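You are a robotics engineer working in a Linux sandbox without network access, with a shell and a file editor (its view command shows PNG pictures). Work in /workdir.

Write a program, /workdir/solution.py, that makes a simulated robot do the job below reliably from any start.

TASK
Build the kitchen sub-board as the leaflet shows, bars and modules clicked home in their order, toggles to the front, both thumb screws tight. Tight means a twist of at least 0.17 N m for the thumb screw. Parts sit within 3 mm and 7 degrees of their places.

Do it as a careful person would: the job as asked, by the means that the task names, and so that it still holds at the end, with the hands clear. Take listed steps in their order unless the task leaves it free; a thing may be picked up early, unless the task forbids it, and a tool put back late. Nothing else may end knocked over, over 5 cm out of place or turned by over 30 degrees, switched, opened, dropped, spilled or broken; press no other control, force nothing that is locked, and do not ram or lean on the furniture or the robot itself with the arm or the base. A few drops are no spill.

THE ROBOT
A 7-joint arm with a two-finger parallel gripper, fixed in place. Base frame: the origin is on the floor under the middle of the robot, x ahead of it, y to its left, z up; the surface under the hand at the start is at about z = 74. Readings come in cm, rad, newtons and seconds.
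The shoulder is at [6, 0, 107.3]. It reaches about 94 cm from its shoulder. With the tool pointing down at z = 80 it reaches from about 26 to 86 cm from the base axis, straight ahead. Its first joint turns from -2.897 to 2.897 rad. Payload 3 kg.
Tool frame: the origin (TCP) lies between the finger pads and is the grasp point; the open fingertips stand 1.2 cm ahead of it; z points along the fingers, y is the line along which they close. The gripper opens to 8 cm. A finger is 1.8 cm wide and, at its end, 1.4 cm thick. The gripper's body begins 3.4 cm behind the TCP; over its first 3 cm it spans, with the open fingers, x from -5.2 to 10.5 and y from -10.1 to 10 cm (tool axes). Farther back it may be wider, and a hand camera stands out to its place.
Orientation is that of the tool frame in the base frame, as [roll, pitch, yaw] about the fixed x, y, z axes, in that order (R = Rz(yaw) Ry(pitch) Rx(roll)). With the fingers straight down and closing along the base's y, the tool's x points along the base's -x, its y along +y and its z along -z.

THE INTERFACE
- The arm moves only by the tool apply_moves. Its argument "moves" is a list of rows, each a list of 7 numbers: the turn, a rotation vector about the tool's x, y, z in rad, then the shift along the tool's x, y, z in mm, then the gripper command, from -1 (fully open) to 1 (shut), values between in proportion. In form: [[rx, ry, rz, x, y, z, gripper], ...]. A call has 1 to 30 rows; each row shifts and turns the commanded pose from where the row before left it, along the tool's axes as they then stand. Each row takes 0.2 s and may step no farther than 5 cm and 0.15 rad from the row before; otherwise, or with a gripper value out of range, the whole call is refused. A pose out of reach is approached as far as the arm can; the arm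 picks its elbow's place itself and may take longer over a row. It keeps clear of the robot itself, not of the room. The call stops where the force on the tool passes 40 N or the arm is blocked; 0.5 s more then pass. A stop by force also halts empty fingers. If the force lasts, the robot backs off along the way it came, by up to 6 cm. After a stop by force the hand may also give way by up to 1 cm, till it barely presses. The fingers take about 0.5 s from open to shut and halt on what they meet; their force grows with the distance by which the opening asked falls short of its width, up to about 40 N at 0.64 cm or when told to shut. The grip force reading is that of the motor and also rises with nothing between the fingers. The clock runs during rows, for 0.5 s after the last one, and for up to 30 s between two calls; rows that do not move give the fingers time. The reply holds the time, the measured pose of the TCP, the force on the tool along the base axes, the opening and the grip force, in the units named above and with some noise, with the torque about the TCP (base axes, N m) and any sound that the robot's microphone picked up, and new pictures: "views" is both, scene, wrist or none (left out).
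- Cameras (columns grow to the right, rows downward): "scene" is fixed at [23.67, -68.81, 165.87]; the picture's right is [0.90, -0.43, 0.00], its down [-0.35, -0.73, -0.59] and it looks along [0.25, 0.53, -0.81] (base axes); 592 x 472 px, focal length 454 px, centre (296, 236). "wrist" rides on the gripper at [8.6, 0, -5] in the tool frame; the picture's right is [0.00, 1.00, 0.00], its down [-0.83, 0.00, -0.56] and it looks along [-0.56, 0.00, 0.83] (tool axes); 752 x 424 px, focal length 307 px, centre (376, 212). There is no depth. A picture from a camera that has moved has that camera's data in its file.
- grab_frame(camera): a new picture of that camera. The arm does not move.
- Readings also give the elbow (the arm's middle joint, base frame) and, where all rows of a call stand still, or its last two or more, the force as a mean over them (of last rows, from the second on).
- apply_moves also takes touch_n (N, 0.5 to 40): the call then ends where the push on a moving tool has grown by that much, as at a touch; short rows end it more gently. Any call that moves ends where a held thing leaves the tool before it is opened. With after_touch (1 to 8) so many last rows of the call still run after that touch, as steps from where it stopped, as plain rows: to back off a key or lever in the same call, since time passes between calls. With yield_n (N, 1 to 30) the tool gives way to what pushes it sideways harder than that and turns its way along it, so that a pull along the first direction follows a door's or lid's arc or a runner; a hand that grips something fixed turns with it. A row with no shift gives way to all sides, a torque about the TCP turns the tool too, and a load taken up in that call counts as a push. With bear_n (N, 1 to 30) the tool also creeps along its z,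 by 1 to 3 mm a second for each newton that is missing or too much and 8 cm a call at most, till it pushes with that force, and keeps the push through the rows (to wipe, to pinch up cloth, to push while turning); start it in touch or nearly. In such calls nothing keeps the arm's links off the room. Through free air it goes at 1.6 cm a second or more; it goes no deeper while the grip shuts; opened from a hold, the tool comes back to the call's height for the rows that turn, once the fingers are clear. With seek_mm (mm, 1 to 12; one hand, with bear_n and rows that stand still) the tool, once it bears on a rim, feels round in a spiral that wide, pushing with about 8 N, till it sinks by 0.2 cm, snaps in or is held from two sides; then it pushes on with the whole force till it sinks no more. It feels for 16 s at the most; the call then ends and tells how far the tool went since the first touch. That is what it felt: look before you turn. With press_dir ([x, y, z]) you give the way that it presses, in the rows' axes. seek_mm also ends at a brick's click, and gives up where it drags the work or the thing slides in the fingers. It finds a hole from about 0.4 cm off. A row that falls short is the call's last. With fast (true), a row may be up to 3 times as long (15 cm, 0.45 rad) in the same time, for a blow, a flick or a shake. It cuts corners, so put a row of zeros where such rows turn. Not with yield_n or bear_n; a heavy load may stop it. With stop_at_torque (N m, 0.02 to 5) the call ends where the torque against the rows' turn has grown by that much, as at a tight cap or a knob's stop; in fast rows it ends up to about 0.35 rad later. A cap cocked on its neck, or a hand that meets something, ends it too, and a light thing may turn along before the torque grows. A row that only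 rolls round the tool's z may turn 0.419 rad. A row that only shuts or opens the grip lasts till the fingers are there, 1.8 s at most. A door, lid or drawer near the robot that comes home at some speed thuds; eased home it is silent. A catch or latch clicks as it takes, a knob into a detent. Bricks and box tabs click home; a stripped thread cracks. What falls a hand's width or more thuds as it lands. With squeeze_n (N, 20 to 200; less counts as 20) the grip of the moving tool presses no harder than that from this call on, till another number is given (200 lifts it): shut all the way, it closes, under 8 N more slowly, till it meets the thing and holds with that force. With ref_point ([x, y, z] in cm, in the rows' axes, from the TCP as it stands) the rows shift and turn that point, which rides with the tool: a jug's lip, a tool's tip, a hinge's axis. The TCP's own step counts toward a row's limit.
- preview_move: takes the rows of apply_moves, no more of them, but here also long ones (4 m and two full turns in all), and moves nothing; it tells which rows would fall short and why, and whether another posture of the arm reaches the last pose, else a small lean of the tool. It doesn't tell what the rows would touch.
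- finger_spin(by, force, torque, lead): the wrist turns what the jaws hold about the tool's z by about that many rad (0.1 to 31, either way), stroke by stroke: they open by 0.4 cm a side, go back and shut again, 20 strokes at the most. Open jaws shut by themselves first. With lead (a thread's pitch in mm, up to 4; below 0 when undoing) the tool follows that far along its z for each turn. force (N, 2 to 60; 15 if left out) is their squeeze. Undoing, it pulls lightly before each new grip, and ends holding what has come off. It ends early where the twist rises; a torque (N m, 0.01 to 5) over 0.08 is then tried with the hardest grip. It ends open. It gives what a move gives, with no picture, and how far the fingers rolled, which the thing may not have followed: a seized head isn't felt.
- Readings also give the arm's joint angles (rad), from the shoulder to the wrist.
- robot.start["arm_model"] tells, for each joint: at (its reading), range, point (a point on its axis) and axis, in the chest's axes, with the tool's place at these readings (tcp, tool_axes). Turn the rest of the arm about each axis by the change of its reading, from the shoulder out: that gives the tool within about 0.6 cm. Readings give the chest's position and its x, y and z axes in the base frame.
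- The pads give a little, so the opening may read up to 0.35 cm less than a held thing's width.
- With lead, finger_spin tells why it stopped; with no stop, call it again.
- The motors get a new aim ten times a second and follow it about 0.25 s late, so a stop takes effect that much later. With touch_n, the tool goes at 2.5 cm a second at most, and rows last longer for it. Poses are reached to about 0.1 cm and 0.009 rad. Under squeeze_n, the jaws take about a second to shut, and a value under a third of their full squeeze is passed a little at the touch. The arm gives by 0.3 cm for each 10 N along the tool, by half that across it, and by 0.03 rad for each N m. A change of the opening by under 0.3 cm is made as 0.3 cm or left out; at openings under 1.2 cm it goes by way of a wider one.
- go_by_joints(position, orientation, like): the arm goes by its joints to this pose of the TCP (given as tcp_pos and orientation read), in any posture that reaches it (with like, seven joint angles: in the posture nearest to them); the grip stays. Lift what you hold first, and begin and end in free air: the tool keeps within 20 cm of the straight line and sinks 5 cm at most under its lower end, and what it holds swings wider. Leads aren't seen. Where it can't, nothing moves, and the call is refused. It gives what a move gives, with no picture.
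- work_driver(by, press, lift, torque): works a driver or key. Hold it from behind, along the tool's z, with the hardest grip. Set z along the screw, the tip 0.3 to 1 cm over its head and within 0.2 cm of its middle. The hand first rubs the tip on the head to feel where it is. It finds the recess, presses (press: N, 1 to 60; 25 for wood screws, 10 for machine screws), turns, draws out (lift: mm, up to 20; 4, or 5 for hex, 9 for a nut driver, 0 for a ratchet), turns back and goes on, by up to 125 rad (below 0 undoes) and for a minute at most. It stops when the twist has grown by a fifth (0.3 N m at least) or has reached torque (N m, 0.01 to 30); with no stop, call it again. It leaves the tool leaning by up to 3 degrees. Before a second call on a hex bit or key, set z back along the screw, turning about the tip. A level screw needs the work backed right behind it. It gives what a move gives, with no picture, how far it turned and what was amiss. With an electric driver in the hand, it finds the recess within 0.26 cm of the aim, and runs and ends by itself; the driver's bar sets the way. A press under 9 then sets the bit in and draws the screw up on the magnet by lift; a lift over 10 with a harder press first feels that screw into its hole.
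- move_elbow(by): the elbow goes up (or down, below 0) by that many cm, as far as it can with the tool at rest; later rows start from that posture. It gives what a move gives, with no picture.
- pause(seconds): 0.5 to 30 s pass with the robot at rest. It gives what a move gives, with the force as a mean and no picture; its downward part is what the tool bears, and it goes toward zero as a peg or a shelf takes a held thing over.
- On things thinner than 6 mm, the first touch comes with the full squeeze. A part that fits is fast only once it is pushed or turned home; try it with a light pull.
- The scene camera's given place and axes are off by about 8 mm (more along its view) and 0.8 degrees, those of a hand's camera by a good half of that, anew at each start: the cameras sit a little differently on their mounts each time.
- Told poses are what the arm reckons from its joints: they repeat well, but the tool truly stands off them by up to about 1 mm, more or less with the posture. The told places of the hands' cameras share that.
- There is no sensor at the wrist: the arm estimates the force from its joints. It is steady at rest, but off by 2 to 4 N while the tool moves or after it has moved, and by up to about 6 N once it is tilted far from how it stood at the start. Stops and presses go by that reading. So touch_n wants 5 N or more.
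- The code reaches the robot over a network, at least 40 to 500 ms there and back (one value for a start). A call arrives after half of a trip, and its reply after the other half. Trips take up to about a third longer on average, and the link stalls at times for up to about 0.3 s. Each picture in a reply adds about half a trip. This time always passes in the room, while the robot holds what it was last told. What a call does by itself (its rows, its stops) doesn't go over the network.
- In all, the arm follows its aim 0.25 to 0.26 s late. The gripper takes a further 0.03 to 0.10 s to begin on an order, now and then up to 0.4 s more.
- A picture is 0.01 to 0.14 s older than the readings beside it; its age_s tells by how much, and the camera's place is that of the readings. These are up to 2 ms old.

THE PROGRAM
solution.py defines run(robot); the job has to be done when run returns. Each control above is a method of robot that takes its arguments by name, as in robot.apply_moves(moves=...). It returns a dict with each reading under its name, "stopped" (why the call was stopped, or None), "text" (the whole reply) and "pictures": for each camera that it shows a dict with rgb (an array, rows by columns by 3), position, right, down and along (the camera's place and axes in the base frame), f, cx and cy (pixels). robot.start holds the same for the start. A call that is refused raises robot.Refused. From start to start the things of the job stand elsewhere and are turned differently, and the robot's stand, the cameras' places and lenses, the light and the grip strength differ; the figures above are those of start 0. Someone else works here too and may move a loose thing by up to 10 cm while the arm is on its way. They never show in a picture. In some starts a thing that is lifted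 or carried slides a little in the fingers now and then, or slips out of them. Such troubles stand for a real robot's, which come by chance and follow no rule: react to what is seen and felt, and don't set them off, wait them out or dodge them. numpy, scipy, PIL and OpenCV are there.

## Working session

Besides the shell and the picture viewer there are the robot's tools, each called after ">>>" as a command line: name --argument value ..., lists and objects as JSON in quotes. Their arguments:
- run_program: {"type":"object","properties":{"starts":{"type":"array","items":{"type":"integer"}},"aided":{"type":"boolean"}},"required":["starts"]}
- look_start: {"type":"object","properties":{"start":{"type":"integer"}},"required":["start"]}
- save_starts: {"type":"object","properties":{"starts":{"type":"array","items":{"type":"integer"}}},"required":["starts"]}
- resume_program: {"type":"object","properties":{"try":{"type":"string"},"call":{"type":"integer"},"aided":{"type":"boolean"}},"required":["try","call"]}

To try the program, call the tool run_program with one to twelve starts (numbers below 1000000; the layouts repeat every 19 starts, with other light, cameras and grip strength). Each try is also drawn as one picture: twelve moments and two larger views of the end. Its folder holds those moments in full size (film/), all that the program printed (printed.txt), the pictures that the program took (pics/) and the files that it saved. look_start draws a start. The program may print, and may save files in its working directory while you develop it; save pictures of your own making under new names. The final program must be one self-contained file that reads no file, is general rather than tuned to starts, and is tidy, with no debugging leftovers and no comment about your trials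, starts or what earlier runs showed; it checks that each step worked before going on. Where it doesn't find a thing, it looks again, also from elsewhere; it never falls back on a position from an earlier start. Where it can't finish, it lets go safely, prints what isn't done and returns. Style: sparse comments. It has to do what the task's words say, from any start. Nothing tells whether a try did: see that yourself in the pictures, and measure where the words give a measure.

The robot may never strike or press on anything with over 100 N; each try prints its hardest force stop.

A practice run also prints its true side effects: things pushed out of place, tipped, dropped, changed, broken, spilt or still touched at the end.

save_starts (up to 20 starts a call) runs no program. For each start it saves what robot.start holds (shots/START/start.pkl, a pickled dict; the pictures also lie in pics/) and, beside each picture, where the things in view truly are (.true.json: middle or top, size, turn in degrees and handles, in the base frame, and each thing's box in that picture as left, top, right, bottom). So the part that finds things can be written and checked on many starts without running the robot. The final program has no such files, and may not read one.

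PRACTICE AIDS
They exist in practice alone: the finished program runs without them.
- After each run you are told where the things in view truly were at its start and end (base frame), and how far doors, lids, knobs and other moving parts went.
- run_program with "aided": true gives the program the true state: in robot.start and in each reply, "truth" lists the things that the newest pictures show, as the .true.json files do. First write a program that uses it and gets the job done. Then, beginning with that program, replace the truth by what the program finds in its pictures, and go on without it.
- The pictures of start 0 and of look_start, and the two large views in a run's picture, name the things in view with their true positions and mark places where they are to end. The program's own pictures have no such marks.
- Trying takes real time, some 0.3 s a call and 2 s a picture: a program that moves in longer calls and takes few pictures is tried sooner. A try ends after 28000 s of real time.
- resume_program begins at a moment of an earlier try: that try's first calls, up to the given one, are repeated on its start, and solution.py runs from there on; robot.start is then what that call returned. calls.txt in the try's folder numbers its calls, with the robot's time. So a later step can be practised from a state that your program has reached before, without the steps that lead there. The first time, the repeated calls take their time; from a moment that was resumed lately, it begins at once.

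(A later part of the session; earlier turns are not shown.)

```bash
cd /workdir/dev; cat g_job.py; cat harness.py x4.py x5.py
```

```text
# ---------------------------------------------------------------- knowing the bench

# Where the camera looks in the case's frame (x, y), from which side and how steeply (degrees), and from how far.
HIGH_VIEWS = [(0, 3, 90, 75), (20, 0, 90, 75), (38, 0, 90, 75), (27, 0, 160, 60), (0, 5, 160, 55), (-24, 5, 160, 55),
              (-44, 5, 160, 62), (-42, 2, 90, 75), (-22, 2, 90, 75), (-38, 5, 30, 80), (-24, 5, 20, 58),
              (0, 5, 20, 55), (27, 0, 20, 62), (-26, -5, -70, 65)]
CLOSE_VIEWS = [(0, -1, 90, 60, 22), (-3, -3, 170, 55, 24), (0, -3, 90, 85, 26), (3, -3, 10, 55, 24), (0, -2, 90, 42, 30)]


class Bench:
    """The arm, what is known of the things around it, and the ways to get about and look."""

    def __init__(self, robot):
        self.arm = Arm(robot)
        self.things = []
        self.planner = Planner(self.arm.model, self.things)
        self.case = self.held = self.hold = None
        self.hints = collections.defaultdict(list)

    def scene(self, *apart):
        return [thing.body for thing in self.things if thing not in apart]

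    def loose(self, *kinds):
        return [thing for thing in self.things if thing.kind in (kinds or LOOSE) and not thing.fitted]

    def missing(self, kind):
        return kind.count - sum(thing.kind is kind for thing in self.things)

    def move_case(self, change):
        for thing in self.things:
            if thing.fitted:
                thing.T = squared(change @ thing.T)

    # ------------------------------------------------------------ getting about

    def load(self):
        """The hand and what it holds."""
        bodies = [(finger_shape(max(self.arm.width, self.arm.asked)), np.eye(4))] + PALM
        return Blocks(bodies + ([(self.held.shape, self.hold)] if self.held else []))

    def raised(self, T, height=CRUISE):
        return shifted(T, Z * max(0.0, height - self.load().heights(T).min()))

    def route(self, stops, height):
        """Poses that lead by the joints from over here to over the last stop; None if that way is not free."""
        model = self.arm.model
        here, stops = self.raised(self.arm.aim, height), [self.raised(T, height) for T in stops]
        q, ease = model.postures(stops)
        if ease.min() < 0.03:
            return None
        q = np.vstack([model.solve([here], [self.arm.q])[0], q])
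        q = np.vstack([np.linspace(a, b, int(np.abs(b - a).max() / 0.08) + 2)[1:] for a, b in zip(q, q[1:])])
        path = [here] + [self.raised(T, height) for T in model.forward(q)[0][:-1]] + stops[-1:]
        room = self.load().gaps(path, self.planner.obstacles(self.held), 2).min(1)
        tall = Blocks([thing.body for thing in self.things if thing.kind in (LEAFLET, CASE)])
        limbs = tall.distances(model.limbs(q).reshape(-1, 3)).reshape(len(q), -1).min(1)
        free = room.min() > min(1.2, max(room[[0, -1]].min() - 0.2, 0.1)) and limbs.min() > min(8, limbs[0] - 0.5)
        return path if free else None

    def way(self, goal):
        middle = between(self.arm.aim, goal, 0.5)
        inward = unit((self.arm.model.shoulder - middle[:3, 3]) * (1, 1, 0))
        routes = (self.route([shifted(middle, via * inward)] * (via > 0) + [goal], height)
                  for height, via in itertools.product((CRUISE, 14, 18, 23, 29), (0, 8, 16)))
        return next((path for path in routes if path), None)

    def travel(self, goal):
        """Goes up, across and down to a pose."""
        arm, path = self.arm, self.way(goal)
        if not path:
            raise Trouble('there is no free way')
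        for leg in (path[:1], path[1:], [goal]):
            if any(np.abs(T - arm.aim).max() > 0.01 for T in leg) and not arm.follow(leg) and arm.stopped:
                raise Trouble('the arm was stopped on its way')
            arm.lift_elbow(8 if self.held else 3)
        for last in (False, True):
            if np.linalg.norm(arm.error(goal)[0]) < 1.5 and angle_between(goal, arm.T) < 0.1:
                return
            note('  short', arm.error(goal), arm.q, arm.model.postures(goal), arm.reply['text'][:300])  # dev
            if last or np.linalg.norm(arm.error(goal)[0]) > 8:
                raise Trouble('the arm fell short')
            arm.lift_elbow(0)
            arm.follow([goal], touch_n=15)

    # ------------------------------------------------------------ looking round

    def within_reach(self, T):
        for _ in range(12):
            if self.arm.model.postures(T)[1][0] > 0.12:
                return T
            outward = (T[:3, 3] - self.arm.model.shoulder) * (1, 1, 0)
            T = shifted(T, unit(outward) * (2 if np.linalg.norm(outward) < 50 else -2))
        return None

    def glance(self, point, azimuth, elevation, distance, height=CRUISE + 1):
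        """A list of the picture of a point from that side, taken from farther off if need be; empty if there is no room."""
        for extra in (0, 6, 14):
            T = self.within_reach(self.raised(aim_camera(point, distance + extra, azimuth, elevation), height))
            if T is not None and self.load().gaps(T, self.planner.obstacles(), 3).min() > 2.5 and self.way(T):
                self.travel(T)
                return [self.arm.look()]
        return []

    def tour(self, stations):
        views = []
        for x, y, side, steep, *distance in stations:
            side, steep = heading(self.case.T[:, 0]) + np.radians(side), np.radians(steep)
            if distance:
                views += self.glance(carry(self.case.T, (x, y, 2)), side, steep, distance[0])
            else:
                views += self.glance(carry(self.case.T, (x, y, 0)), side, steep, 38 / np.sin(steep), 30.3)
        return views

    def circle(self, point):
        """Pictures of a spot from all round."""
        outward, views = heading(point - self.arm.model.shoulder), []
        for side, steep in ((-125, 62), (-65, 56), (0, 62), (0, 84), (65, 56), (125, 62)):
            views += self.glance(point, outward + np.radians(side), np.radians(steep), 28)
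        return views

    def find_case(self):
        arm = self.arm
        arm.follow([self.raised(arm.aim, 32)])
        views = [View(arm.robot.start['pictures']['scene'], np.eye(4))]
        for azimuth in (0, 0.8, -0.8, 1.6, -1.6, None):
            guesses = Plan(views, pose((35, 10, TABLE)), (70, 85), 0.4).guesses(CASE, np.eye(4), 1)
            if guesses:
                self.case = Thing(CASE, refine(CASE.shape, guesses[0][1], views[-1:], reaches=(5, 3, 2))[0])
                self.case.fitted = True
                return self.things.append(self.case)
            if azimuth is not None:
                arm.follow([aim_camera(rot(Z * azimuth) @ (58, 0, TABLE), 50, azimuth, 1.1)])
                views.append(arm.look())
        raise Trouble('the case is not in sight')

    def survey(self):
        """Finds the case, the leaflet and the parts, and the hand camera's true place on the way."""
        arm = self.arm
        self.find_case()
        case, high = self.case, self.tour(HIGH_VIEWS)
        far = views_of(high, case.T[:3, 3], 5)
        guesses = Plan(far, case.T, (22, 18), 0.3).guesses(CASE, np.eye(4), 1)
        case.T = calibrate(guesses[0][1] if guesses else case.T, far, arm.mount, (10, 7, 4, 2))[0]
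        leaflet, support = find_leaflet(case.T, high)
        if support < 0.4:
            raise Trouble('the leaflet is not in sight')
        self.things.append(Thing(LEAFLET, leaflet))
        close = self.tour(CLOSE_VIEWS)
        case.T = calibrate(case.T, far + close, arm.mount, (5, 3, 1.5))[0]
        align_pads(high, arm.mount)
        case.T, support = calibrate(case.T, far + close, arm.mount, (3, 1.5), 1e-4)
        note('case', support, case.T[:3, 3], arm.mount[:3, 3], len(high), len(close))  # dev
        if support < 0.45:
            raise Trouble('the case could not be measured')
        for view in high + close:
            view.hide_fingers(0.15)
        plan = self.whole_plan(high + close)
        self.planner.spots = plan.spots()
        self.look_for(plan)
        self.find_block(plan.views)
        note('found', len(self.things), np.array([t.merit for t in self.things]))  # dev

    def whole_plan(self, views):
        return Plan(views, self.case.T @ pose((-5, 3, 0)), (70, 36), 0.2)

    def look_for(self, plan):
        """Looks for the missing parts on the table."""
        off = ~ndimage.binary_dilation(plan.table(), iterations=8)
        for kind in filter(self.missing, LOOSE):
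            for merit, T in search(kind, plan, self.scene(), self.missing(kind), off):
                self.add(kind, T, merit, plan.views)

    def find_block(self, views):
        screws = [t for t in self.loose(SCREW) if len(views_of(views, t.middle, 3)) == 3]
        T, merit = block_under([t.T for t in screws if t.shape.lowest(t.T) > TABLE + 0.4], views, self.scene())
        for screw in screws:
            if T is None or merit < 0.3:
                merit, T = search_anyhow(BLOCK, views_of(views, screw.middle, 6), self.scene(), screw.middle, 16)
        if T is not None and merit >= 0.3:
            self.add(BLOCK, T, merit, views)

    def add(self, kind, T, merit, views):
        if kind.alike is not None:
            T = facing(kind, T, views, self.scene())[0]
        self.things.append(Thing(kind, T, merit))
        if len(views) < 10 or kind is BLOCK: note('add', kind.name, merit, self.things[-1].middle, T[2, :3])  # dev

    def forget(self, thing):
        """Drops a thing from what is known, and keeps its pose as a hint for the next search."""
        self.things.remove(thing)
        self.hints[thing.kind].append(thing.T)
        thing.fitted = False

    def review(self, views, point=None):
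        """Checks the loose things around a point (or all) against the pictures, and looks for the missing ones there."""
        for thing in self.loose(*LOOSE, BLOCK):
            if point is None or np.linalg.norm(thing.middle - point) < 16 + thing.shape.radius / 2:
                merit, T = appraise(thing.kind, thing.T, views, self.scene(thing))
                if merit > max(0.27, 0.7 * thing.merit):
                    thing.T = T
                else:
                    note('doubt', thing.kind.name, merit, thing.merit)  # dev
                    self.forget(thing)
        known = list(self.things)
        self.look_for(self.whole_plan(views) if point is None else Plan(views, pose((*point[:2], TABLE)), (26, 26), 0.2))
        if point is not None:
            for thing in self.loose():
                if thing not in known and thing.merit < 0.5 and np.linalg.norm(thing.middle - point) < 20:
                    self.forget(thing)
            for kind in LOOSE:
                for _ in range(self.missing(kind)):
                    merit, T = search_anyhow(kind, views, self.scene(), point, starts=self.hints[kind][-3:])
                    if merit < 0.28:
                        break
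                    self.add(kind, T, merit, views)
        if self.missing(BLOCK):
            self.find_block(views)

    def take_stock(self, point):
        """Finds out how things lie around a point, and looks farther afield while any are missing."""
        afield = [carry(self.case.T, (x, y, 2)) for x, y in ((0, 0), (-28, 0), (28, 0), (-48, 5), (-15, -18), (15, -18))]
        for spot in [np.array([*point[:2], TABLE + 2]), None] + afield:
            views = self.tour(HIGH_VIEWS) if spot is None else self.circle(spot)
            stock_dump(self, views, point if spot is None else spot)  # dev
            if len(views) > 2:
                self.review(views, spot)
            if not any(map(self.missing, LOOSE)):
                break

    def inspect(self):
        """Checks from several sides that all fitted parts are still in their places."""
        views = self.tour(CLOSE_VIEWS)
        stock_dump(self, views, self.case.middle)  # dev
        for thing in [t for t in self.things if t.fitted and t is not self.case]:
            others = self.scene(thing)
            merit, T = appraise(thing.kind, thing.T, views, others, SNUG)
            note('  inspect', thing.kind.name, merit, 10 * (inv(thing.T) @ T)[:3, 3])  # dev
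            if merit < 0.2 or not near(thing.kind, T, thing.T, 0.28, 0.1):
                better, T = search_anyhow(thing.kind, views, others, thing.middle, 12, [thing.T])
                if merit < 0.06 or (better > merit + 0.15 and not near(thing.kind, T, thing.T, 0.28, 0.1)):
                    self.forget(thing)
                    self.take_stock(thing.middle)
                    return False
        return True


import pickle, time, glob, os, sys, traceback
np.set_printoptions(precision=2, suppress=True, linewidth=200)
KINDS = {k.name: k for k in LOOSE + [BLOCK, CASE, LEAFLET]}
class Counter:
    def __init__(self, robot): self._r, self.n, self.start, self.Refused, self.truth = robot, 0, robot.start, robot.Refused, []
    def __getattr__(self, name):
        f = getattr(self._r, name)
        def call(**k):
            r = f(**k); self.n += 1
            if r.get('truth'): self.truth = r['truth']
            return r
        return call
ROBOT = None
def note(*a):
    s = ' '.join(['%d' % ROBOT.n] + [str('%.2f' % x if isinstance(x, (float, np.floating)) else x) for x in a])
    open('log.txt', 'a').write(s + '\n')
    if str(a[0]).startswith(('DONE', 'real')): print(s[:150], flush=True)
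class Pk(pickle.Pickler):
    def persistent_id(self, o):
        if isinstance(o, Kind): return ('k', o.name)
        if isinstance(o, Shape):
            for k in KINDS.values():
                if k.shape is o: return ('s', k.name)
        if isinstance(o, Counter): return ('r', 0)
        if isinstance(o, type) and o.__name__ in ('Job', 'Arm', 'Thing', 'Planner', 'Kinematics', 'Move', 'View'): return ('c', o.__name__)
class Un(pickle.Unpickler):
    def persistent_load(self, p):
        return KINDS[p[1]] if p[0] == 'k' else KINDS[p[1]].shape if p[0] == 's' else ROBOT if p[0] == 'r' else globals()[p[1]]
def checkpoint(job, name=''):
    reply, job.arm.reply = job.arm.reply, None
    Pk(open('ck%d.pkl' % ROBOT.n, 'wb')).dump((ROBOT.n, job)); job.arm.reply = reply
    open('checkpoints.txt', 'a').write('%d %s\n' % (ROBOT.n, name))
def restore(run, n):
    n, job = Un(open(glob.glob('/workdir/runs/%s*/ck%d.pkl' % (run, n))[0], 'rb')).load()
    ROBOT.n = n; job.arm.reply = ROBOT.start
    return job
def keep(name, view, items):
    pickle.dump(dict(rgb=view.rgb, tool=view.tool, mount=view.mount, opening=view.opening, f=view.f,
                     items=[([k.name for k in KINDS.values() if k.shape is s][0], T) for s, T in items]), open('v%04d_%s.pkl' % (ROBOT.n, name), 'wb'))
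def stock_dump(job, views, point):
    pickle.dump(dict(point=point, truth=ROBOT.truth, things=[(t.kind.name, t.T, t.merit, t.fitted) for t in job.things], mount=job.arm.mount,
                     views=[dict(rgb=v.rgb, tool=v.tool, opening=v.opening, f=v.f) for v in views]), open('stock%04d.pkl' % ROBOT.n, 'wb'))
def run(robot):
    global ROBOT
    ROBOT = Counter(robot); t = time.time()
    try: main(ROBOT)
    except Exception: note(traceback.format_exc()); print(traceback.format_exc()[-200:])
    note('real %.0fs' % (time.time() - t))
def main(robot):
    job = Job(robot); job.survey(); job.build()
    job.arm.follow([job.raised(job.arm.aim, 25)])
    note('DONE t=%.0f' % job.arm.reply['time_s'])
class Dropper(Job):
    """Opens the jaws now and then over the case, to practise the recovery."""
    rate, drops = 0.3, 0
    def travel(self, goal):
        path = self.way(goal) if self.held and self.move.final and self.rng.random() < self.rate and self.drops < 7 else None
        if path:
            rows = [T for a, b in zip(path, path[1:] + [goal]) for T in line(a, b, 1.5)]
            over = [k for k, T in enumerate(rows) if (np.abs(carry(inv(self.case.T) @ T @ self.hold, self.held.shape.middle)[:2]) < (14, 9)).all()]
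            if over:
                k = self.rng.choice(over); arm = self.arm; self.drops += 1
                arm.follow([path[0]] + rows[:k + 1][::-3][::-1]); arm.least = 0.0; arm.asked = min(8, arm.width + 1.5)
                arm.follow([arm.aim] + rows[k + 1:k + 3] + [rows[min(k + 2, len(rows) - 1)]] * 2)
                raise Trouble('DROPPED %s' % self.held.kind.name)
        super().travel(goal)
def main(robot):
    job = Dropper(robot); job.rng = np.random.default_rng(int(robot.start['pictures']['wrist']['rgb'].sum())); job.survey(); job.build()
    job.arm.follow([job.raised(job.arm.aim, 25)])
    note('DONE t=%.0f' % job.arm.reply['time_s'])
```

```bash
cd /workdir/dev; cat h_work.py
```

```text
# ---------------------------------------------------------------- the work

TWIST = 0.28


class Job(Bench):
    def __init__(self, robot):
        super().__init__(robot)
        self.steps = leaflet_steps()
        self.move = self.spot = None
        self.fresh = self.inspected = False

    # ------------------------------------------------------------ taking and setting down

    def refit(self, thing, T, views, rise=1e-5):
        others = self.scene(thing)
        T, support = refine(thing.shape, T, views, others, (6, 3, 2, 1.5), (1, 1, rise, 1e-6, 1e-6, 0.3))
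        return support * agreement(thing.shape, T, views, others), T

    def relook(self, thing, views):
        """Fits a thing anew where it is thought to be; gives the merit."""
        merit, T = self.refit(thing, thing.T, views)
        if merit < 0.75 * thing.merit:
            starts = [shifted(thing.T, rot(Z * turn) @ X * 0.7) for turn in np.arange(6) * np.pi / 3]
            merit, T = max([(merit, T)] + [self.refit(thing, start, views) for start in starts],
                           key=lambda fit: fit[0] + 0.05 * (fit[1] is T))
        note('  relook %.2f/%.2f' % (merit, thing.merit), 10 * (T - thing.T)[:3, 3], np.degrees(angle_between(T, thing.T)))  # dev
        if merit > max(0.2, 0.55 * thing.merit):
            thing.T = T
        elif not self.fresh:
            keep('lost', views[-1], [thing.body])  # dev
            self.forget(thing)
            raise Trouble('the %s is not where it was' % thing.kind.name)
        return merit

    def check_neighbours(self, thing, view):
        for other in self.loose():
            seen = sample(view.clear, view.project(carry(other.T, other.shape.corners))).mean() > 0.6
            if other is not thing and seen and np.linalg.norm(other.middle - thing.middle) < 16 + other.shape.radius:
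                if agreement(other.shape, other.T, [view], self.scene(other), unseen=1.0) < 0.3:
                    keep('neighbour', view, [other.body])  # dev
                    self.spot = other.middle
                    raise Trouble('the %s has been moved' % other.kind.name)

    def learn_facing(self, thing):
        """Looks at the two sides of a thing of which only one bears a mark."""
        mark = thing.T[:3, 2 if thing.kind is CARTRIDGE else 1] * (1 if thing.kind is CARTRIDGE else -1)
        outward = heading(thing.middle - self.arm.model.shoulder)
        sides = [heading(-mark), heading(mark)] if abs(mark[2]) < 0.8 else [outward, outward + 1]
        views = []
        for side in sides:
            views += self.glance(thing.middle, side, 0.85 if abs(mark[2]) < 0.8 else 1.2, 21)
            if views:
                self.relook(thing, views)
                thing.T, vote = facing(thing.kind, thing.T, views, self.scene(thing))
                note('  facing', vote, thing.T[:3, 1:3].T.ravel())  # dev
                keep('facing', views[-1], [thing.body])  # dev
                thing.facing_known = vote > 0.2
                if thing.facing_known:
                    break

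    def lower(self, goal, slack=0.3):
        """Goes straight down to a pose, feeling for anything in the way."""
        arm = self.arm
        above = shifted(goal, Z * (arm.T - goal)[2, 3])
        arm.settle(above, 0.1)
        arm.nudge((goal - above)[:3, 3], step=0.5, touch_n=8)
        if (arm.T - goal)[2, 3] > slack:
            note('  blocked', arm.T[:3, 3] - goal[:3, 3], arm.force, arm.stopped[:60])  # dev
            raise Trouble('something is in the way')

    def rise(self):
        self.arm.follow([self.raised(self.arm.aim)], step=1.5, touch_n=15)

    def take(self, move):
        arm, thing = self.arm, move.thing
        thing.T, self.spot, self.move = move.source, thing.middle, move
        self.planner.failed.append(thing.T @ move.grip)
        arm.asked = 8
        self.travel(self.raised(thing.T @ move.grip))
        views = [arm.look()]
        first = self.relook(thing, views)
        if not self.fresh:
            self.check_neighbours(thing, views[0])
        arm.asked = move.opening
        arm.follow([self.raised(thing.T @ move.grip)])
        self.lower(thing.T @ move.grip)
        views.append(arm.look())
        merit, T = self.refit(thing, thing.T, views, 0.1)
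        note('  second %.2f' % merit, 10 * (T - thing.T)[:3, 3], np.degrees(angle_between(T, thing.T)))  # dev
        if merit > 0.45 * first and near(thing.kind, T, thing.T, 0.4, 0.15):
            thing.T = T
        keep('grasp', views[-1], [thing.body])  # dev
        grasp = thing.T @ move.grip
        arm.settle(shifted(grasp, Z * max(0, SKIM - table_room(grasp, move.width)[0])), 0.08)
        if move.rough:
            arm.jaws(0, squeeze_n=20)
            move.width = arm.width
        arm.jaws(move.width - 0.5, squeeze_n=200)
        off = inv(arm.T) @ thing.T @ move.grip
        note('  width', arm.width, arm.reply['finger_force'], 'off', 10 * off[:3, 3], np.degrees(rotvec(off[:3, :3])))  # dev
        if abs(arm.width - move.width) < 0.3 and arm.width > 0.25:
            self.held, self.hold = thing, pose(off[:3, 3] * (1, 0, 1), rot(rotvec(off[:3, :3]) * Y)) @ inv(move.grip)
            arm.least = max(arm.width - 0.38, 0.12)
            if arm.nudge(Z * 2, step=1, touch_n=20):
                self.planner.failed.pop()
                return
            note('  caught', arm.force, arm.T[:3, 3] - grasp[:3, 3], arm.stopped)  # dev
        self.held, arm.least = None, 0.0
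        arm.jaws(move.opening)
        self.forget(thing)
        raise Trouble('the %s does not come with the fingers' % thing.kind.name)

    def in_hand(self):
        """Measures how the thing sits between the fingers, where it may have slid; gives the picture."""
        arm, thing = self.arm, self.held
        view, others = arm.look(), self.scene(thing)
        spread = (0.15, 0.04, 0.1, 0.02 if thing.kind is COVER else 0.004, 0.08, 0.004)

        def fit(slide=0 * Z, turn=0.0):
            start = arm.T @ pose(slide, rot(Y * turn)) @ self.hold
            T, support = refine(thing.shape, start, [view], others, (8, 4, 2, 1.5), spread, arm.T)
            return support * agreement(thing.shape, T, [view], others), T

        merit, T = fit()
        first = merit  # dev
        if merit < 0.5:
            down = unit(Z - 3 * arm.T[2, :3] * (1, 0, 1))
            slid = max((fit(down * by, turn) for by in (0, 0.35, 0.7, 1.05) for turn in (-0.15, 0, 0.15)), key=lambda f: f[0])
            merit, T = slid if slid[0] > merit + 0.1 else (merit, T)
        change = inv(arm.T) @ T @ inv(self.hold)
        note('  in hand', first, merit, 10 * change[:3, 3], np.degrees(rotvec(change[:3, :3])))  # dev
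        keep('hand', view, [(thing.shape, T), self.case.body, (thing.shape, arm.T @ self.hold)])  # dev
        # A grommet shows too little to better the first measure, unless it has slid.
        if merit > 0.22 and (thing.kind is not GROMMET or np.linalg.norm(change[:3, 3]) > 0.2):
            self.hold = squared(inv(arm.T) @ T)
        return view

    def release(self, opening):
        arm, thing = self.arm, self.held
        thing.T, self.held, arm.least = arm.T @ self.hold, None, 0.0
        arm.jaws(opening)

    def put_down(self):
        """Sets the held thing on a free spot; False if it has to be looked for there."""
        arm, thing, move, planner = self.arm, self.held, self.move, self.planner
        goal = planner.resting_place(move, self.hold)
        if goal is None:
            raise Trouble('there is no room to set the %s down' % thing.kind.name)
        spots, middle = planner.spots, carry(goal, thing.shape.middle)
        planner.spots = spots[np.linalg.norm(spots[:, :2] - middle[:2], axis=1) > 5]
        self.travel(self.raised(goal @ inv(self.hold)))
        if not move.rough:
            self.in_hand()
        tool = goal @ inv(self.hold)
        floor = shifted(tool, Z * max(-0.3, SKIM - table_room(tool, move.width)[0] - 0.1))
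        arm.follow([self.raised(tool)])
        self.lower(shifted(tool, Z * (1.5 if move.rough else 0.8)), 1.0)
        if not arm.stopped:
            arm.settle(shifted(tool, Z * (arm.T - tool)[2, 3]), 0.06)
            arm.nudge(Z * (floor - arm.T)[2, 3], step=0.12, touch_n=6)
        note('  down', 10 * (arm.T - tool)[:3, 3], arm.force, bool(arm.stopped), goal[:3, 3], goal[2, :3])  # dev
        sure = (arm.T - tool)[2, 3] < 0.6 and not move.rough and thing.kind is not SCREW
        self.release(move.width + 1.2)
        planner.spots, thing.T = spots, shifted(goal, Z * (TABLE - thing.shape.lowest(goal)))
        arm.nudge(Z * 3, step=1)
        if not sure:
            self.forget(thing)
            arm.asked = 8
            self.take_stock(middle)

    def drag(self, thing, tool, by):
        """Slides a thing along under the shut fingertips."""
        arm, grip = self.arm, inv(thing.T) @ tool
        note('== drag', thing.kind.name, thing.middle, tool[:3, 3], by)  # dev
        self.planner.failed.append(tool)
        arm.asked = 8
        self.travel(self.raised(tool))
        self.relook(thing, [arm.look()])
        arm.jaws(0)
        self.lower(shifted(thing.T @ grip, Z * 0.8), 0.6)
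        if not arm.nudge(-Z * 1.6, step=0.15, touch_n=5):
            arm.bear(7, 20, by)
        note('  dragged', arm.T[:3, 3] - tool[:3, 3], arm.force, arm.stopped)  # dev
        self.rise()
        thing.T, arm.asked = shifted(thing.T, by), 8
        self.forget(thing)
        self.take_stock(thing.middle)

    # ------------------------------------------------------------ fitting

    def check_case(self, view):
        """Corrects the case's pose by a picture taken right over the place of work."""
        case = next((thing for thing in self.things if thing.fitted and thing.kind is COVER), self.case)
        others = self.scene(case, self.held) + [(self.held.shape, self.arm.T @ self.hold)]
        T, support = refine(case.shape, case.T, [view], others, (3, 2, 1.5), (0.1, 0.1, 0.05, 1e-4, 1e-4, 0.002))
        note('  case', support, 10 * (T - case.T)[:3, 3] @ T[:3, :3])  # dev
        if support > 0.25 and self.held.kind is not COVER:
            self.move_case(T @ inv(case.T))

    def insert(self, step):
        arm, thing, move, fit = self.arm, self.held, self.move, FITS[step.kind]

        def tool(height=0.0, aside=0.0):
            return self.case.T @ shifted(step.place, (aside, 0, height)) @ inv(self.hold)

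        def height():
            return (arm.T - tool())[2, 3]

        def where(what):  # dev
            note('  ' + what, 10 * (inv(self.case.T @ step.place) @ arm.T @ self.hold)[:3, 3], 'F', arm.force @ self.case.T[:3, :3], arm.stopped[15:60])  # dev

        self.spot = tool()[:3, 3]
        self.travel(self.raised(tool(0, fit.aside)))
        self.in_hand()
        arm.follow([self.raised(tool(0, fit.aside))])
        self.lower(tool(fit.entry + 0.45, fit.aside), 0.8)
        for _ in range(3):
            if arm.stopped:
                arm.nudge(Z * max(0.3, fit.entry + 0.45 - height()), step=0.4)
            self.check_case(self.in_hand())
            if self.planner.gaps(tool()[None], move.width, move.width, self.planner.obstacles(thing)).min() < -0.15:
                raise Trouble('the %s has slid in the fingers' % thing.kind.name)
            arm.settle(tool(fit.entry + 0.35))
            where('over')  # dev
            clicks = arm.clicks
            arm.nudge(-Z * (fit.entry + 0.6), step=0.15, touch_n=min(10, fit.force))
            where('touch')  # dev
            if height() > fit.inside:
                arm.bear(min(fit.force, 15), 2, seek_mm=3)
                where('seek')  # dev
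            if height() < fit.inside:
                break
            arm.nudge(Z * (fit.entry + 0.6 - height()), step=0.4)
        else:
            raise Trouble('the %s does not go in' % thing.kind.name)
        if fit.force > 10:
            arm.asked = 0
            arm.bear(fit.force)
            where('press')  # dev
            arm.nudge(Z * GIVE * fit.force)
        step.felt_home = arm.clicks > clicks if fit.clicks else abs(height()) < 0.2
        self.release(move.width + (1.2 if thing.kind is SCREW else RELEASE))
        self.finish(step, thing)

    def finish(self, step, thing):
        """Presses or screws home a thing that sits in its place, and checks it."""
        thing.T = self.case.T @ step.place
        self.spot, step.presses = thing.middle, step.presses + 1
        self.forget(thing)
        if thing.kind is SCREW:
            step.felt_home = self.tighten(thing)
        self.rise()
        if FITS[thing.kind].spot and not step.felt_home:
            step.felt_home = self.press(thing)
        view, others = self.arm.look(), self.scene()
        T, support = refine(thing.shape, thing.T, [view], others, (6, 3, 2, 1.5), SNUG)
        merit = support * agreement(thing.shape, T, [view], others)
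        note('  after', merit, 10 * (inv(thing.T) @ T)[:3, 3], 'home', step.felt_home)  # dev
        keep('after', view, [thing.body, self.case.body])  # dev
        if not step.felt_home or merit < 0.22 or not near(thing.kind, T, thing.T, 0.28, 0.1):
            raise Trouble('the %s is not home' % thing.kind.name)
        self.things.append(thing)
        step.thing, thing.fitted = thing, True

    def upright_pose(self, point, opening, turns):
        """The handiest pose with the fingers down at a point."""
        poses = np.array([pose(point, rot(Z * turn) @ DOWN) for turn in heading(self.case.T[:, 0]) + turns])
        room = self.planner.gaps(poses, opening, opening, self.planner.obstacles()).min(1)
        cost = self.planner.reach_cost(poses) - 5 * np.minimum(room, 0.4)
        return poses[np.argmin(cost + [0.2 * angle_between(T, self.arm.T) for T in poses])]

    def press(self, thing):
        """Pushes a part with the shut fingertips; tells whether it clicked or stands as low as it should."""
        arm, clicks, fit = self.arm, self.arm.clicks, FITS[thing.kind]
        T = self.upright_pose(carry(thing.T, fit.spot) + 1.2 * Z, 0, np.arange(4) * np.pi / 2)
        arm.asked = 0
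        self.travel(self.raised(T))
        self.lower(shifted(T, Z * 0.8), 0.6)
        arm.settle(shifted(T, Z * (arm.T - T)[2, 3]), 0.06)
        arm.nudge(-Z * 1.1, step=0.15, touch_n=8)
        for force in (27, 30) if fit.clicks else (15,):
            if arm.clicks == clicks and (arm.T - T)[2, 3] > -0.25:
                arm.bear(force)
                note('  tip', force, 10 * (inv(T) @ arm.T)[:3, 3] * (1, 1, -1), arm.force)  # dev
        high = (arm.T - T)[2, 3]
        arm.nudge(Z * 1.5, step=0.5)
        self.rise()
        if thing.kind is GROMMET and 0.25 < high < 0.6:
            # Its groove is open on three sides only, so upside down it stands proud.
            self.things.append(Thing(GROMMET, shifted(turned(thing.T, np.pi * thing.T[:3, 1], thing.middle), Z * high), 0.3))
            raise Trouble('the grommet is upside down')
        return arm.clicks > clicks or -0.18 < high < (0.08 if fit.clicks else 0.18)

    def tighten(self, screw):
        arm = self.arm
        point = carry(screw.T, (0, 0, 3.25))
        if tilts(arm.T[None])[0] > 0.04 or np.linalg.norm(arm.T[:3, 3] - point) > 0.35 or arm.width < 3:
            T = self.upright_pose(point, 3.7, np.arange(8) * np.pi / 4)
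            if np.linalg.norm(arm.T[:3, 3] - point) < 3:
                self.rise()
            arm.asked = 3.7
            self.travel(self.raised(T))
            self.lower(T)
            arm.settle(T, 0.05)
        for _ in range(8):
            rolled = arm.spin(by=31, force=15, torque=TWIST, lead=0.7)
            note('  spin', rolled, 10 * (arm.T[:3, 3] - point), arm.stopped)  # dev
            if 'nothing' in arm.stopped or arm.T[2, 3] < point[2] - 1.2:
                break
            if arm.stopped:
                rolled = arm.spin(by=2, force=40, torque=TWIST)
                note('  check', rolled, arm.stopped)  # dev
                if 'twist' in arm.stopped and rolled < 0.3:
                    return True
        return False

    # ------------------------------------------------------------ the whole job

    def in_case(self, thing):
        return (np.abs(carry(inv(self.case.T), thing.middle)[:2]) < (14.5, 9.3)).all()

    def sits(self, thing, goal, height):
        off = carry(thing.T - goal, thing.shape.middle)
        return np.linalg.norm(off[:2]) < 0.3 and off[2] < height and near(thing.kind, thing.T, goal, 9, 0.3)

    def advance(self, step):
        """Makes one move towards filling a place."""
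        kind, goal = step.kind, self.case.T @ step.place
        things = sorted(self.loose(kind), key=lambda thing: (
            not self.in_case(thing), thing.T[2, 2] < 0.9, np.linalg.norm(thing.middle - goal[:3, 3])))
        for thing in things:
            if step.presses and kind.alike is not None and not thing.facing_known:
                thing.T = min(thing.T, thing.T @ kind.alike, key=lambda T: angle_between(T, goal))
            if step.felt_home and self.sits(thing, goal, 0.22):
                step.thing, thing.T, thing.fitted = thing, goal, True
                return
            if step.presses < 2 and self.sits(thing, goal, FITS[kind].inside + 0.1):
                step.felt_home, self.arm.asked = False, 8
                return self.finish(step, thing)
        step.felt_home, step.presses = False, 0
        strays = [thing for thing in self.loose() if self.in_case(thing) and thing.kind is not kind]
        things = strays or [thing for thing in things if self.in_case(thing)] or things
        if not things:
            raise Trouble('the %s is not in sight' % kind.name)
        self.spot = things[0].middle
        if not things[0].facing_known:
            self.learn_facing(things[0])
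        direct = (self.planner.direct(thing, goal) for thing in things if thing.facing_known and not strays)
        move = next(filter(None, itertools.chain(direct, map(self.planner.aside, things))), None)
        if move:
            note('==', move.thing.kind.name, 'final' if move.final else 'rough' if move.rough else 'aside', move.grip[:3, 3], move.width, np.degrees(tilts(np.array([move.source @ move.grip]))), move.thing.middle, 't=%.0f' % self.arm.reply['time_s'])  # dev
            self.take(move)
            return self.insert(step) if move.final else self.put_down()
        slide = self.planner.drag(things[0])
        if not slide:
            self.forget(things[0])
            raise Trouble('the %s cannot be taken' % things[0].kind.name)
        return self.drag(things[0], *slide)

    def free_hand(self):
        arm = self.arm
        if self.held and not arm.least:
            self.held.T = arm.T @ self.hold
            self.spot = self.held.middle
            self.forget(self.held)
            self.held = None
        self.rise()
        if self.held:
            self.put_down()

    def build(self):
        """Works through the steps. After any trouble it frees the hand and looks how things lie."""
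        troubled, self.spot = False, self.case.middle
        while not all(step.done for step in self.steps):
            step = next(step for step in self.steps if not step.done)
            step.moves += 1
            try:
                self.fresh = troubled
                if troubled:
                    self.free_hand()
                    self.arm.asked, troubled = 8, False
                    self.take_stock(self.spot)
                if step.kind is COVER and not self.inspected:
                    self.inspected = self.inspect()
                else:
                    self.advance(step)
            except Trouble as trouble:
                note('TROUBLE', trouble, self.arm.T[:3, 3], 't=%.0f' % self.arm.reply['time_s'])  # dev
                troubled = True
                step.moves += 1
                if step.moves > 24:
                    raise
            if step.moves > 24 and not step.done:
                raise Trouble('the %s could not be brought to its place' % step.kind.name)
```

```bash
cd /workdir; ls runs | tail -12; grep -v '^ ' runs/024_start21/log.txt | cut -c1-260 | head -150
```

```text
023_start1
023_start12
023_start15
023_start3
024_start21
024_start23
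024_start24
024_start25
024_start26
024_start27
024_start28
024_start29
41 pads [ 0.08  0.02 -0.12] [-0.14 -0.22  0.08  0.22 -0.02 -0.14  0.08 -0.2 ]
41 case 0.76 [48.44 41.32 73.98] [-0.46 -0.2  -0.59] 14 5
41 add screw block 0.62 [14.58 50.18 74.99] [-0. -0.  1.]
41 found 23 [0.   0.   0.6  0.6  0.59 0.6  0.56 0.6  0.6  0.6  0.6  0.6  0.34 0.52 0.6  0.6  0.56 0.53 0.45 0.43 0.6  0.56 0.6 ]
41 == grommet final [0.   0.   1.66] 0.98 [0.02] [33.83 33.43 75.22] t=102
43   relook 0.68/0.56 [ 0.18 -0.3  -0.  ] 0.73
46   second 0.64 [ 0.27  0.03 -0.16] 0.16
48   width 0.97 20.30 off [ 0.01 -0.06  0.31] [-0.16 -0.09  0.32]
51 TROUBLE DROPPED grommet [38.74 39.47 86.6 ] t=127
63 anyhow grommet [0.58 0.56 0.54 0.54] [3, 17]
63 add grommet 0.58 [38.76 39.44 78.4 ] [0.53 0.03 0.85]
63 == grommet final [0.47 0.   2.3 ] 0.98 [31.77] [38.76 39.44 78.4 ] t=159
66   relook 0.71/0.58 [ 0.82 -0.43 -0.  ] 0.92
69   second 0.60 [ 0.07  0.11 -0.69] 1.49
71   width 0.95 20.80 off [-0.48  0.34  0.54] [-0.29  0.11  0.31]
75   in hand 0.64 0.64 [-0.31  0.01 -0.37] [-0.01  1.14 -0.01]
78   in hand 0.56 0.56 [-0.12  0.   -0.14] [-0.02 -0.34 -0.  ]
78   case 0.68 [ 0.03 -0.09 -0.15]
80   over [-0.17  0.28 29.18] F [-0.35  0.64 -0.7 ] 
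81   touch [-0.   -0.26 20.69] F [ 1.13 -0.56  0.9 ] 7: the force on the tool changed by as much a
82   seek [ 1.08  0.96 20.24] F [-1.77  0.07 -1.2 ] 2: it sank and bears again, or is held from t
84   in hand 0.50 0.50 [-0.31  0.21 -0.29] [-0.04 -0.15  0.01]
84   case 0.69 [-0.14  0.07 -0.07]
86   over [-0.15  0.02 29.76] F [-0.92  2.33 -0.5 ] 
87   touch [-0.72  0.44 20.66] F [-0.71  1.41  1.4 ] 8: the force on the tool changed by as much a
88   seek [-1.25 -0.41 -0.18] F [-2.4  -0.29  2.  ] 2: it sank and bears again, or is held from t
89   press [-0.94  0.42 -0.18] F [-2.33 -5.17 15.  ] 
93   after 0.65 [-0.28 -0.04 -0.54] home True
93 == grommet final [0.   0.   3.37] 0.98 [0.02] [63.33 47.92 75.21] t=254
96   relook 0.70/0.45 [ 0.05  0.23 -0.  ] 3.22
100   second 0.71 [-0.3   0.07 -0.17] 0.11
102   width 0.90 21.20 off [ 0.15 -0.13 -0.25] [-0.32 -0.25 -0.06]
106   in hand 0.58 0.58 [-0.31  0.23 -0.05] [-0.08  0.28  0.03]
109   in hand 0.62 0.62 [-0.19  0.24 -0.13] [-0.07  0.06  0.03]
109   case 0.72 [ 0.25 -0.15 -0.15]
110   over [ 0.14 -0.01 29.04] F [-0.71  1.13  0.1 ] 
111   touch [ 0.21  0.56 21.44] F [-0.64 -0.21  0.6 ] 7: the force on the tool changed by as much a
112   seek [-1.72  0.02 11.75] F [0.07 1.34 1.5 ] 2: it sank and bears again, or is held from t
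114   in hand 0.56 0.56 [-0.16 -0.19 -0.14] [ 0.02 -0.   -0.03]
114   case 0.72 [-0.04  0.22  0.32]
115   over [ 0.07  0.08 29.02] F [-0.71  1.98  0.2 ] 
116   touch [-0.25  0.29 19.22] F [-0.78 -0.92  0.4 ] 11: the force on the tool changed by as much 
117   seek [-1.97 -0.19 11.22] F [-1.2  -0.21 -1.2 ] 2: it sank and bears again, or is held from t
119   in hand 0.61 0.61 [-0.21 -0.33 -0.13] [ 0.04 -0.42 -0.04]
119   case 0.74 [-0.11 -0.2  -0.24]
120   over [ 0.19  0.26 29.26] F [-1.13  0.28  1.3 ] 
121   touch [ 0.12  0.19 19.26] F [ 0.5  -0.21 -0.4 ] 11: the force on the tool changed by as much 
122   seek [-2.15 -0.05 11.16] F [ 0.35  2.48 -0.6 ] 2: it sank and bears again, or is held from t
123 TROUBLE the grommet does not go in [46.31 31.79 82.09] t=332
126   in hand 0.55 0.55 [ 0.02 -0.18 -0.28] [ 0.06 -0.58 -0.02]
129   down [-0.41 -0.31 -0.45] [-3.   1.2  0.7] True [61.99 18.4  74.  ] [0. 0. 1.]
142 == grommet final [0.   0.   1.66] 0.98 [0.] [61.99 18.4  75.23] t=383
144   relook 0.66/0.45 [-2.88 -1.65  0.  ] 0.17
147   second 0.65 [-0.94 -0.54 -0.22] 0.36
149   width 0.95 25.80 off [-0.48 -0.27  0.59] [ 0.44 -0.    0.03]
153 TROUBLE DROPPED grommet [47.88 30.89 86.52] t=413
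164 anyhow grommet [0.65 0.65 0.64 0.64] [2, 20, 33]
164 add grommet 0.65 [56.69 33.42 76.71] [0.05 0.99 0.08]
164 == grommet aside [0.   1.11 2.3 ] 2.86 [5.74] [56.69 33.42 76.71] t=438
166   relook 0.65/0.60 [-0.3   0.31  0.  ] 0.06
169   second 0.71 [ 0.25 -0.28  0.53] 0.38
171   width 2.83 19.90 off [ 0.04  0.18 -0.23] [ 0.18 -0.12 -0.15]
176   in hand 0.56 0.56 [-0.94  0.06  0.28] [ 0.03  2.33 -0.02]
179   down [0.24 0.18 0.01] [-0.6  1.3  1.3] True [59.41 17.57 74.49] [0. 1. 0.]
181 == grommet final [0.   0.   1.66] 0.98 [0.02] [70.26 12.56 75.2 ] t=502
183   elbow [ 1.24  0.68 -0.98  2.09  0.8   0.81  0.55] [ 0.84  0.46 -0.56  2.13  0.39  0.65  0.81] [20.22, 20.01, 128.91] [22.79, 12.29, 132.5] 133.34
185   relook 0.70/0.53 [ 0.82  0.13 -0.  ] 0.73
188   second 0.64 [ 0.12 -0.17 -0.28] 0.06
189   width 0.95 26.00 off [-0.58  0.06  1.27] [-0.5   0.13 -0.25]
192 heard thud
192 TROUBLE DROPPED grommet [48.67 30.84 86.53] t=531
204 anyhow grommet [0.67 0.67 0.66 0.66] [2, 8, 36]
204 add grommet 0.67 [44.84 37.4  76.02] [-0.03  1.   -0.05]
204 == grommet rough [-0.07  1.11  1.17] 3.30 [0.] [44.84 37.4  76.02] t=564
206   relook 0.59/0.60 [-0.55  0.06  0.  ] 0.86
209   second 0.54 [ 0.01 -0.15  0.02] 0.56
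211   width 2.80 24.70 off [ 0.3  -0.63  0.65] [-0.2  -0.29 -0.71]
218   down [-0.05  0.57 -1.96] [0.1 1.1 2.5] False [68.19 10.41 74.66] [-0.03  1.   -0.05]
231 add grommet 0.63 [67.28 10.06 74.49] [ 0.  1. -0.]
231 == grommet final [0.   0.   1.66] 0.98 [0.02] [75.19 -0.08 75.2 ] t=658
234   relook 0.71/0.43 [-0.48  0.11 -0.  ] 0.79
238   second 0.68 [-0.22  0.05 -0.44] 0.06
239   width 0.95 26.20 off [-0.18 -0.07  0.05] [-0.2   0.14  0.1 ]
243   in hand 0.57 0.57 [-0.46  0.02 -0.13] [-0.    0.06 -0.01]
247   in hand 0.55 0.55 [-0.47  0.   -0.18] [-0.    0.01 -0.01]
247   case 0.69 [-0.02  0.22  0.07]
252   over [ 0.16  0.29 28.67] F [0.99 0.14 0.3 ] 
253   touch [0.17 0.3  0.37] F [-1.41 -2.13  6.6 ] 
254   press [0.17 0.32 0.27] F [-1.9  -6.02 16.2 ] 
258   after 0.66 [-0.45  0.26 -0.9 ] home True
258 == grommet aside [0.   1.11 1.24] 2.47 [0.] [60.4  16.77 74.49] t=724
261   relook 0.73/0.60 [-0.1   0.12 -0.  ] 0.07
265   second 0.66 [ 0.24  0.2  -0.55] 0.14
266   width 2.40 19.40 off [-0.22 -0.2   1.43] [-0.09  0.11 -0.52]
270   in hand 0.66 0.66 [-1.35 -0.11  0.06] [ 0.01  0.66 -0.01]
274   down [ 0.16  0.25 -1.25] [-1.4  0.4  0.8] True [61.99 19.63 74.49] [0. 1. 0.]
276 == grommet aside [0.   1.11 1.24] 2.86 [0.] [61.99 18.4  74.49] t=767
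279   relook 0.60/0.60 [-0.45  0.64  0.  ] 0.03
283   second 0.69 [ 0.35 -0.47 -0.58] 0.13
285   width 2.83 24.80 off [ 0.28  0.17 -0.54] [ 0.21  0.11 -0.02]
289   in hand 0.66 0.66 [-0.86  0.   -0.22] [-0.    2.51  0.  ]
296   down [ 0.12 -0.5  -0.68] [-1.2  0.2  4.8] False [61.16 17.57 74.49] [0. 1. 0.]
298 == grommet aside [0.   1.11 1.24] 2.86 [0.] [60.29 16.7  74.49] t=814
301   relook 0.65/0.60 [ 0.15 -0.35 -0.  ] 0.61
305   second 0.62 [ 0.26  0.08 -0.26] 0.20
308   width 2.80 19.40 off [-0.3  -0.2   0.04] [ 0.43 -0.12  0.18]
312   in hand 0.62 0.62 [-0.62 -0.02  0.07] [-0.04  2.52  0.03]
316   down [-0.56  0.31 -0.26] [-0.7  2.   1.4] True [61.16 17.57 74.49] [0. 1. 0.]
318 == grommet aside [0.   1.11 1.24] 2.86 [0.] [60.29 16.7  74.49] t=856
321   relook 0.71/0.60 [-0.94  0.38 -0.  ] 0.56
325   second 0.66 [-0.03 -0.27 -0.54] 0.01
326   width 2.85 23.40 off [-0.02 -0.02 -1.18] [ 0.03  0.   -0.35]
330   in hand 0.60 0.60 [-1.24  0.05 -0.46] [-0.04  2.24  0.03]
334   down [-0.37  0.01 -1.04] [-0.7  0.3  3.6] False [61.16 17.57 74.49] [0. 1. 0.]
336 == grommet aside [0.   1.11 1.24] 2.86 [0.] [60.29 16.7  74.49] t=894
339   relook 0.69/0.60 [-0.19  0.25 -0.  ] 0.39
343   second 0.69 [ 0.03 -0.14 -0.57] 0.14
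344   width 2.80 19.20 off [-0.16 -0.27  1.24] [ 0.03 -0.11  0.4 ]
348   in hand 0.61 0.61 [-1.57 -0.   -0.45] [-0.03  2.32  0.02]
352   down [-0.07 -0.19 -0.96] [0.2 0.5 4.6] False [61.16 17.57 74.49] [0. 1. 0.]
354 == grommet aside [0.   1.11 1.24] 2.86 [0.] [60.29 16.7  74.49] t=933
357   relook 0.70/0.60 [ 0.15  0.13 -0.  ] 0.48
361   second 0.68 [ 0.16 -0.1  -0.64] 0.22
362   width 2.83 23.20 off [-0.22  0.44  0.11] [ 0.09 -0.29 -0.35]
366   in hand 0.68 0.68 [-1.32 -0.04 -0.38] [ 0.01  2.06 -0.01]
370   down [-0.32 -0.34 -1.34] [-0.7  0.3  0.9] True [61.16 17.57 74.49] [0. 1. 0.]
372 == grommet aside [0.   1.11 1.24] 2.86 [0.] [60.29 16.7  74.49] t=971
375   relook 0.63/0.60 [-0.5 -0.3  0. ] 0.36
379   second 0.60 [ 0.09 -0.27 -0.57] 0.17
381   width 2.83 19.00 off [-0.21  0.08  0.25] [ 0.02  0.   -0.18]
385   in hand 0.51 0.51 [-1.08  0.05 -0.34] [-0.02  0.35  0.01]
390   down [ 0.27  0.45 -0.87] [-1.7  1.8  1. ] True [61.16 17.57 74.49] [0. 1. 0.]
392 == grommet aside [0.   1.11 1.24] 2.86 [0.] [60.29 16.7  74.49] t=1012
395   relook 0.70/0.60 [-0.26  0.49  0.  ] 0.16
399   second 0.64 [ 0.48 -0.14 -0.49] 0.26
402   width 2.83 19.60 off [0.25 0.06 0.07] [0.32 0.11 0.11]
406   in hand 0.56 0.56 [-1.08 -0.01 -0.22] [-0.03  1.97  0.02]
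410   down [-0.75 -0.38 -0.59] [0.1 2.2 1.6] True [61.16 17.57 74.49] [0. 1. 0.]
412 == grommet aside [0.   1.11 1.24] 2.86 [0.] [60.29 16.7  74.49] t=1053
415   relook 0.75/0.60 [-0.02 -1.   -0.  ] 0.07
419   second 0.68 [ 0.02 -0.15 -0.51] 0.11
420   width 2.80 19.60 off [-0.24 -0.34  1.39] [ 0.03 -0.17 -0.29]
424   in hand 0.63 0.63 [-1.29  0.   -0.38] [-0.03  2.25  0.02]
428   down [-0.91 -0.23 -1.11] [-0.8  1.4  3.7] True [61.16 17.57 74.49] [0. 1. 0.]
430 == grommet aside [0.   1.11 1.24] 2.86 [0.] [60.29 16.7  74.49] t=1091
433   relook 0.61/0.60 [-0.89  0.11  0.  ] 0.05
437   second 0.68 [-0.34 -0.32 -0.5 ] 0.07
438   width 2.83 22.80 off [ 0.39  0.11 -0.62] [ 0.09  0.11 -0.09]
442   in hand 0.64 0.64 [-1.19  0.03 -0.35] [-0.    2.64  0.  ]
446   down [ 0.04  0.22 -0.6 ] [ 0.4  0.  -0.4] True [61.16 17.57 74.49] [0. 1. 0.]
```

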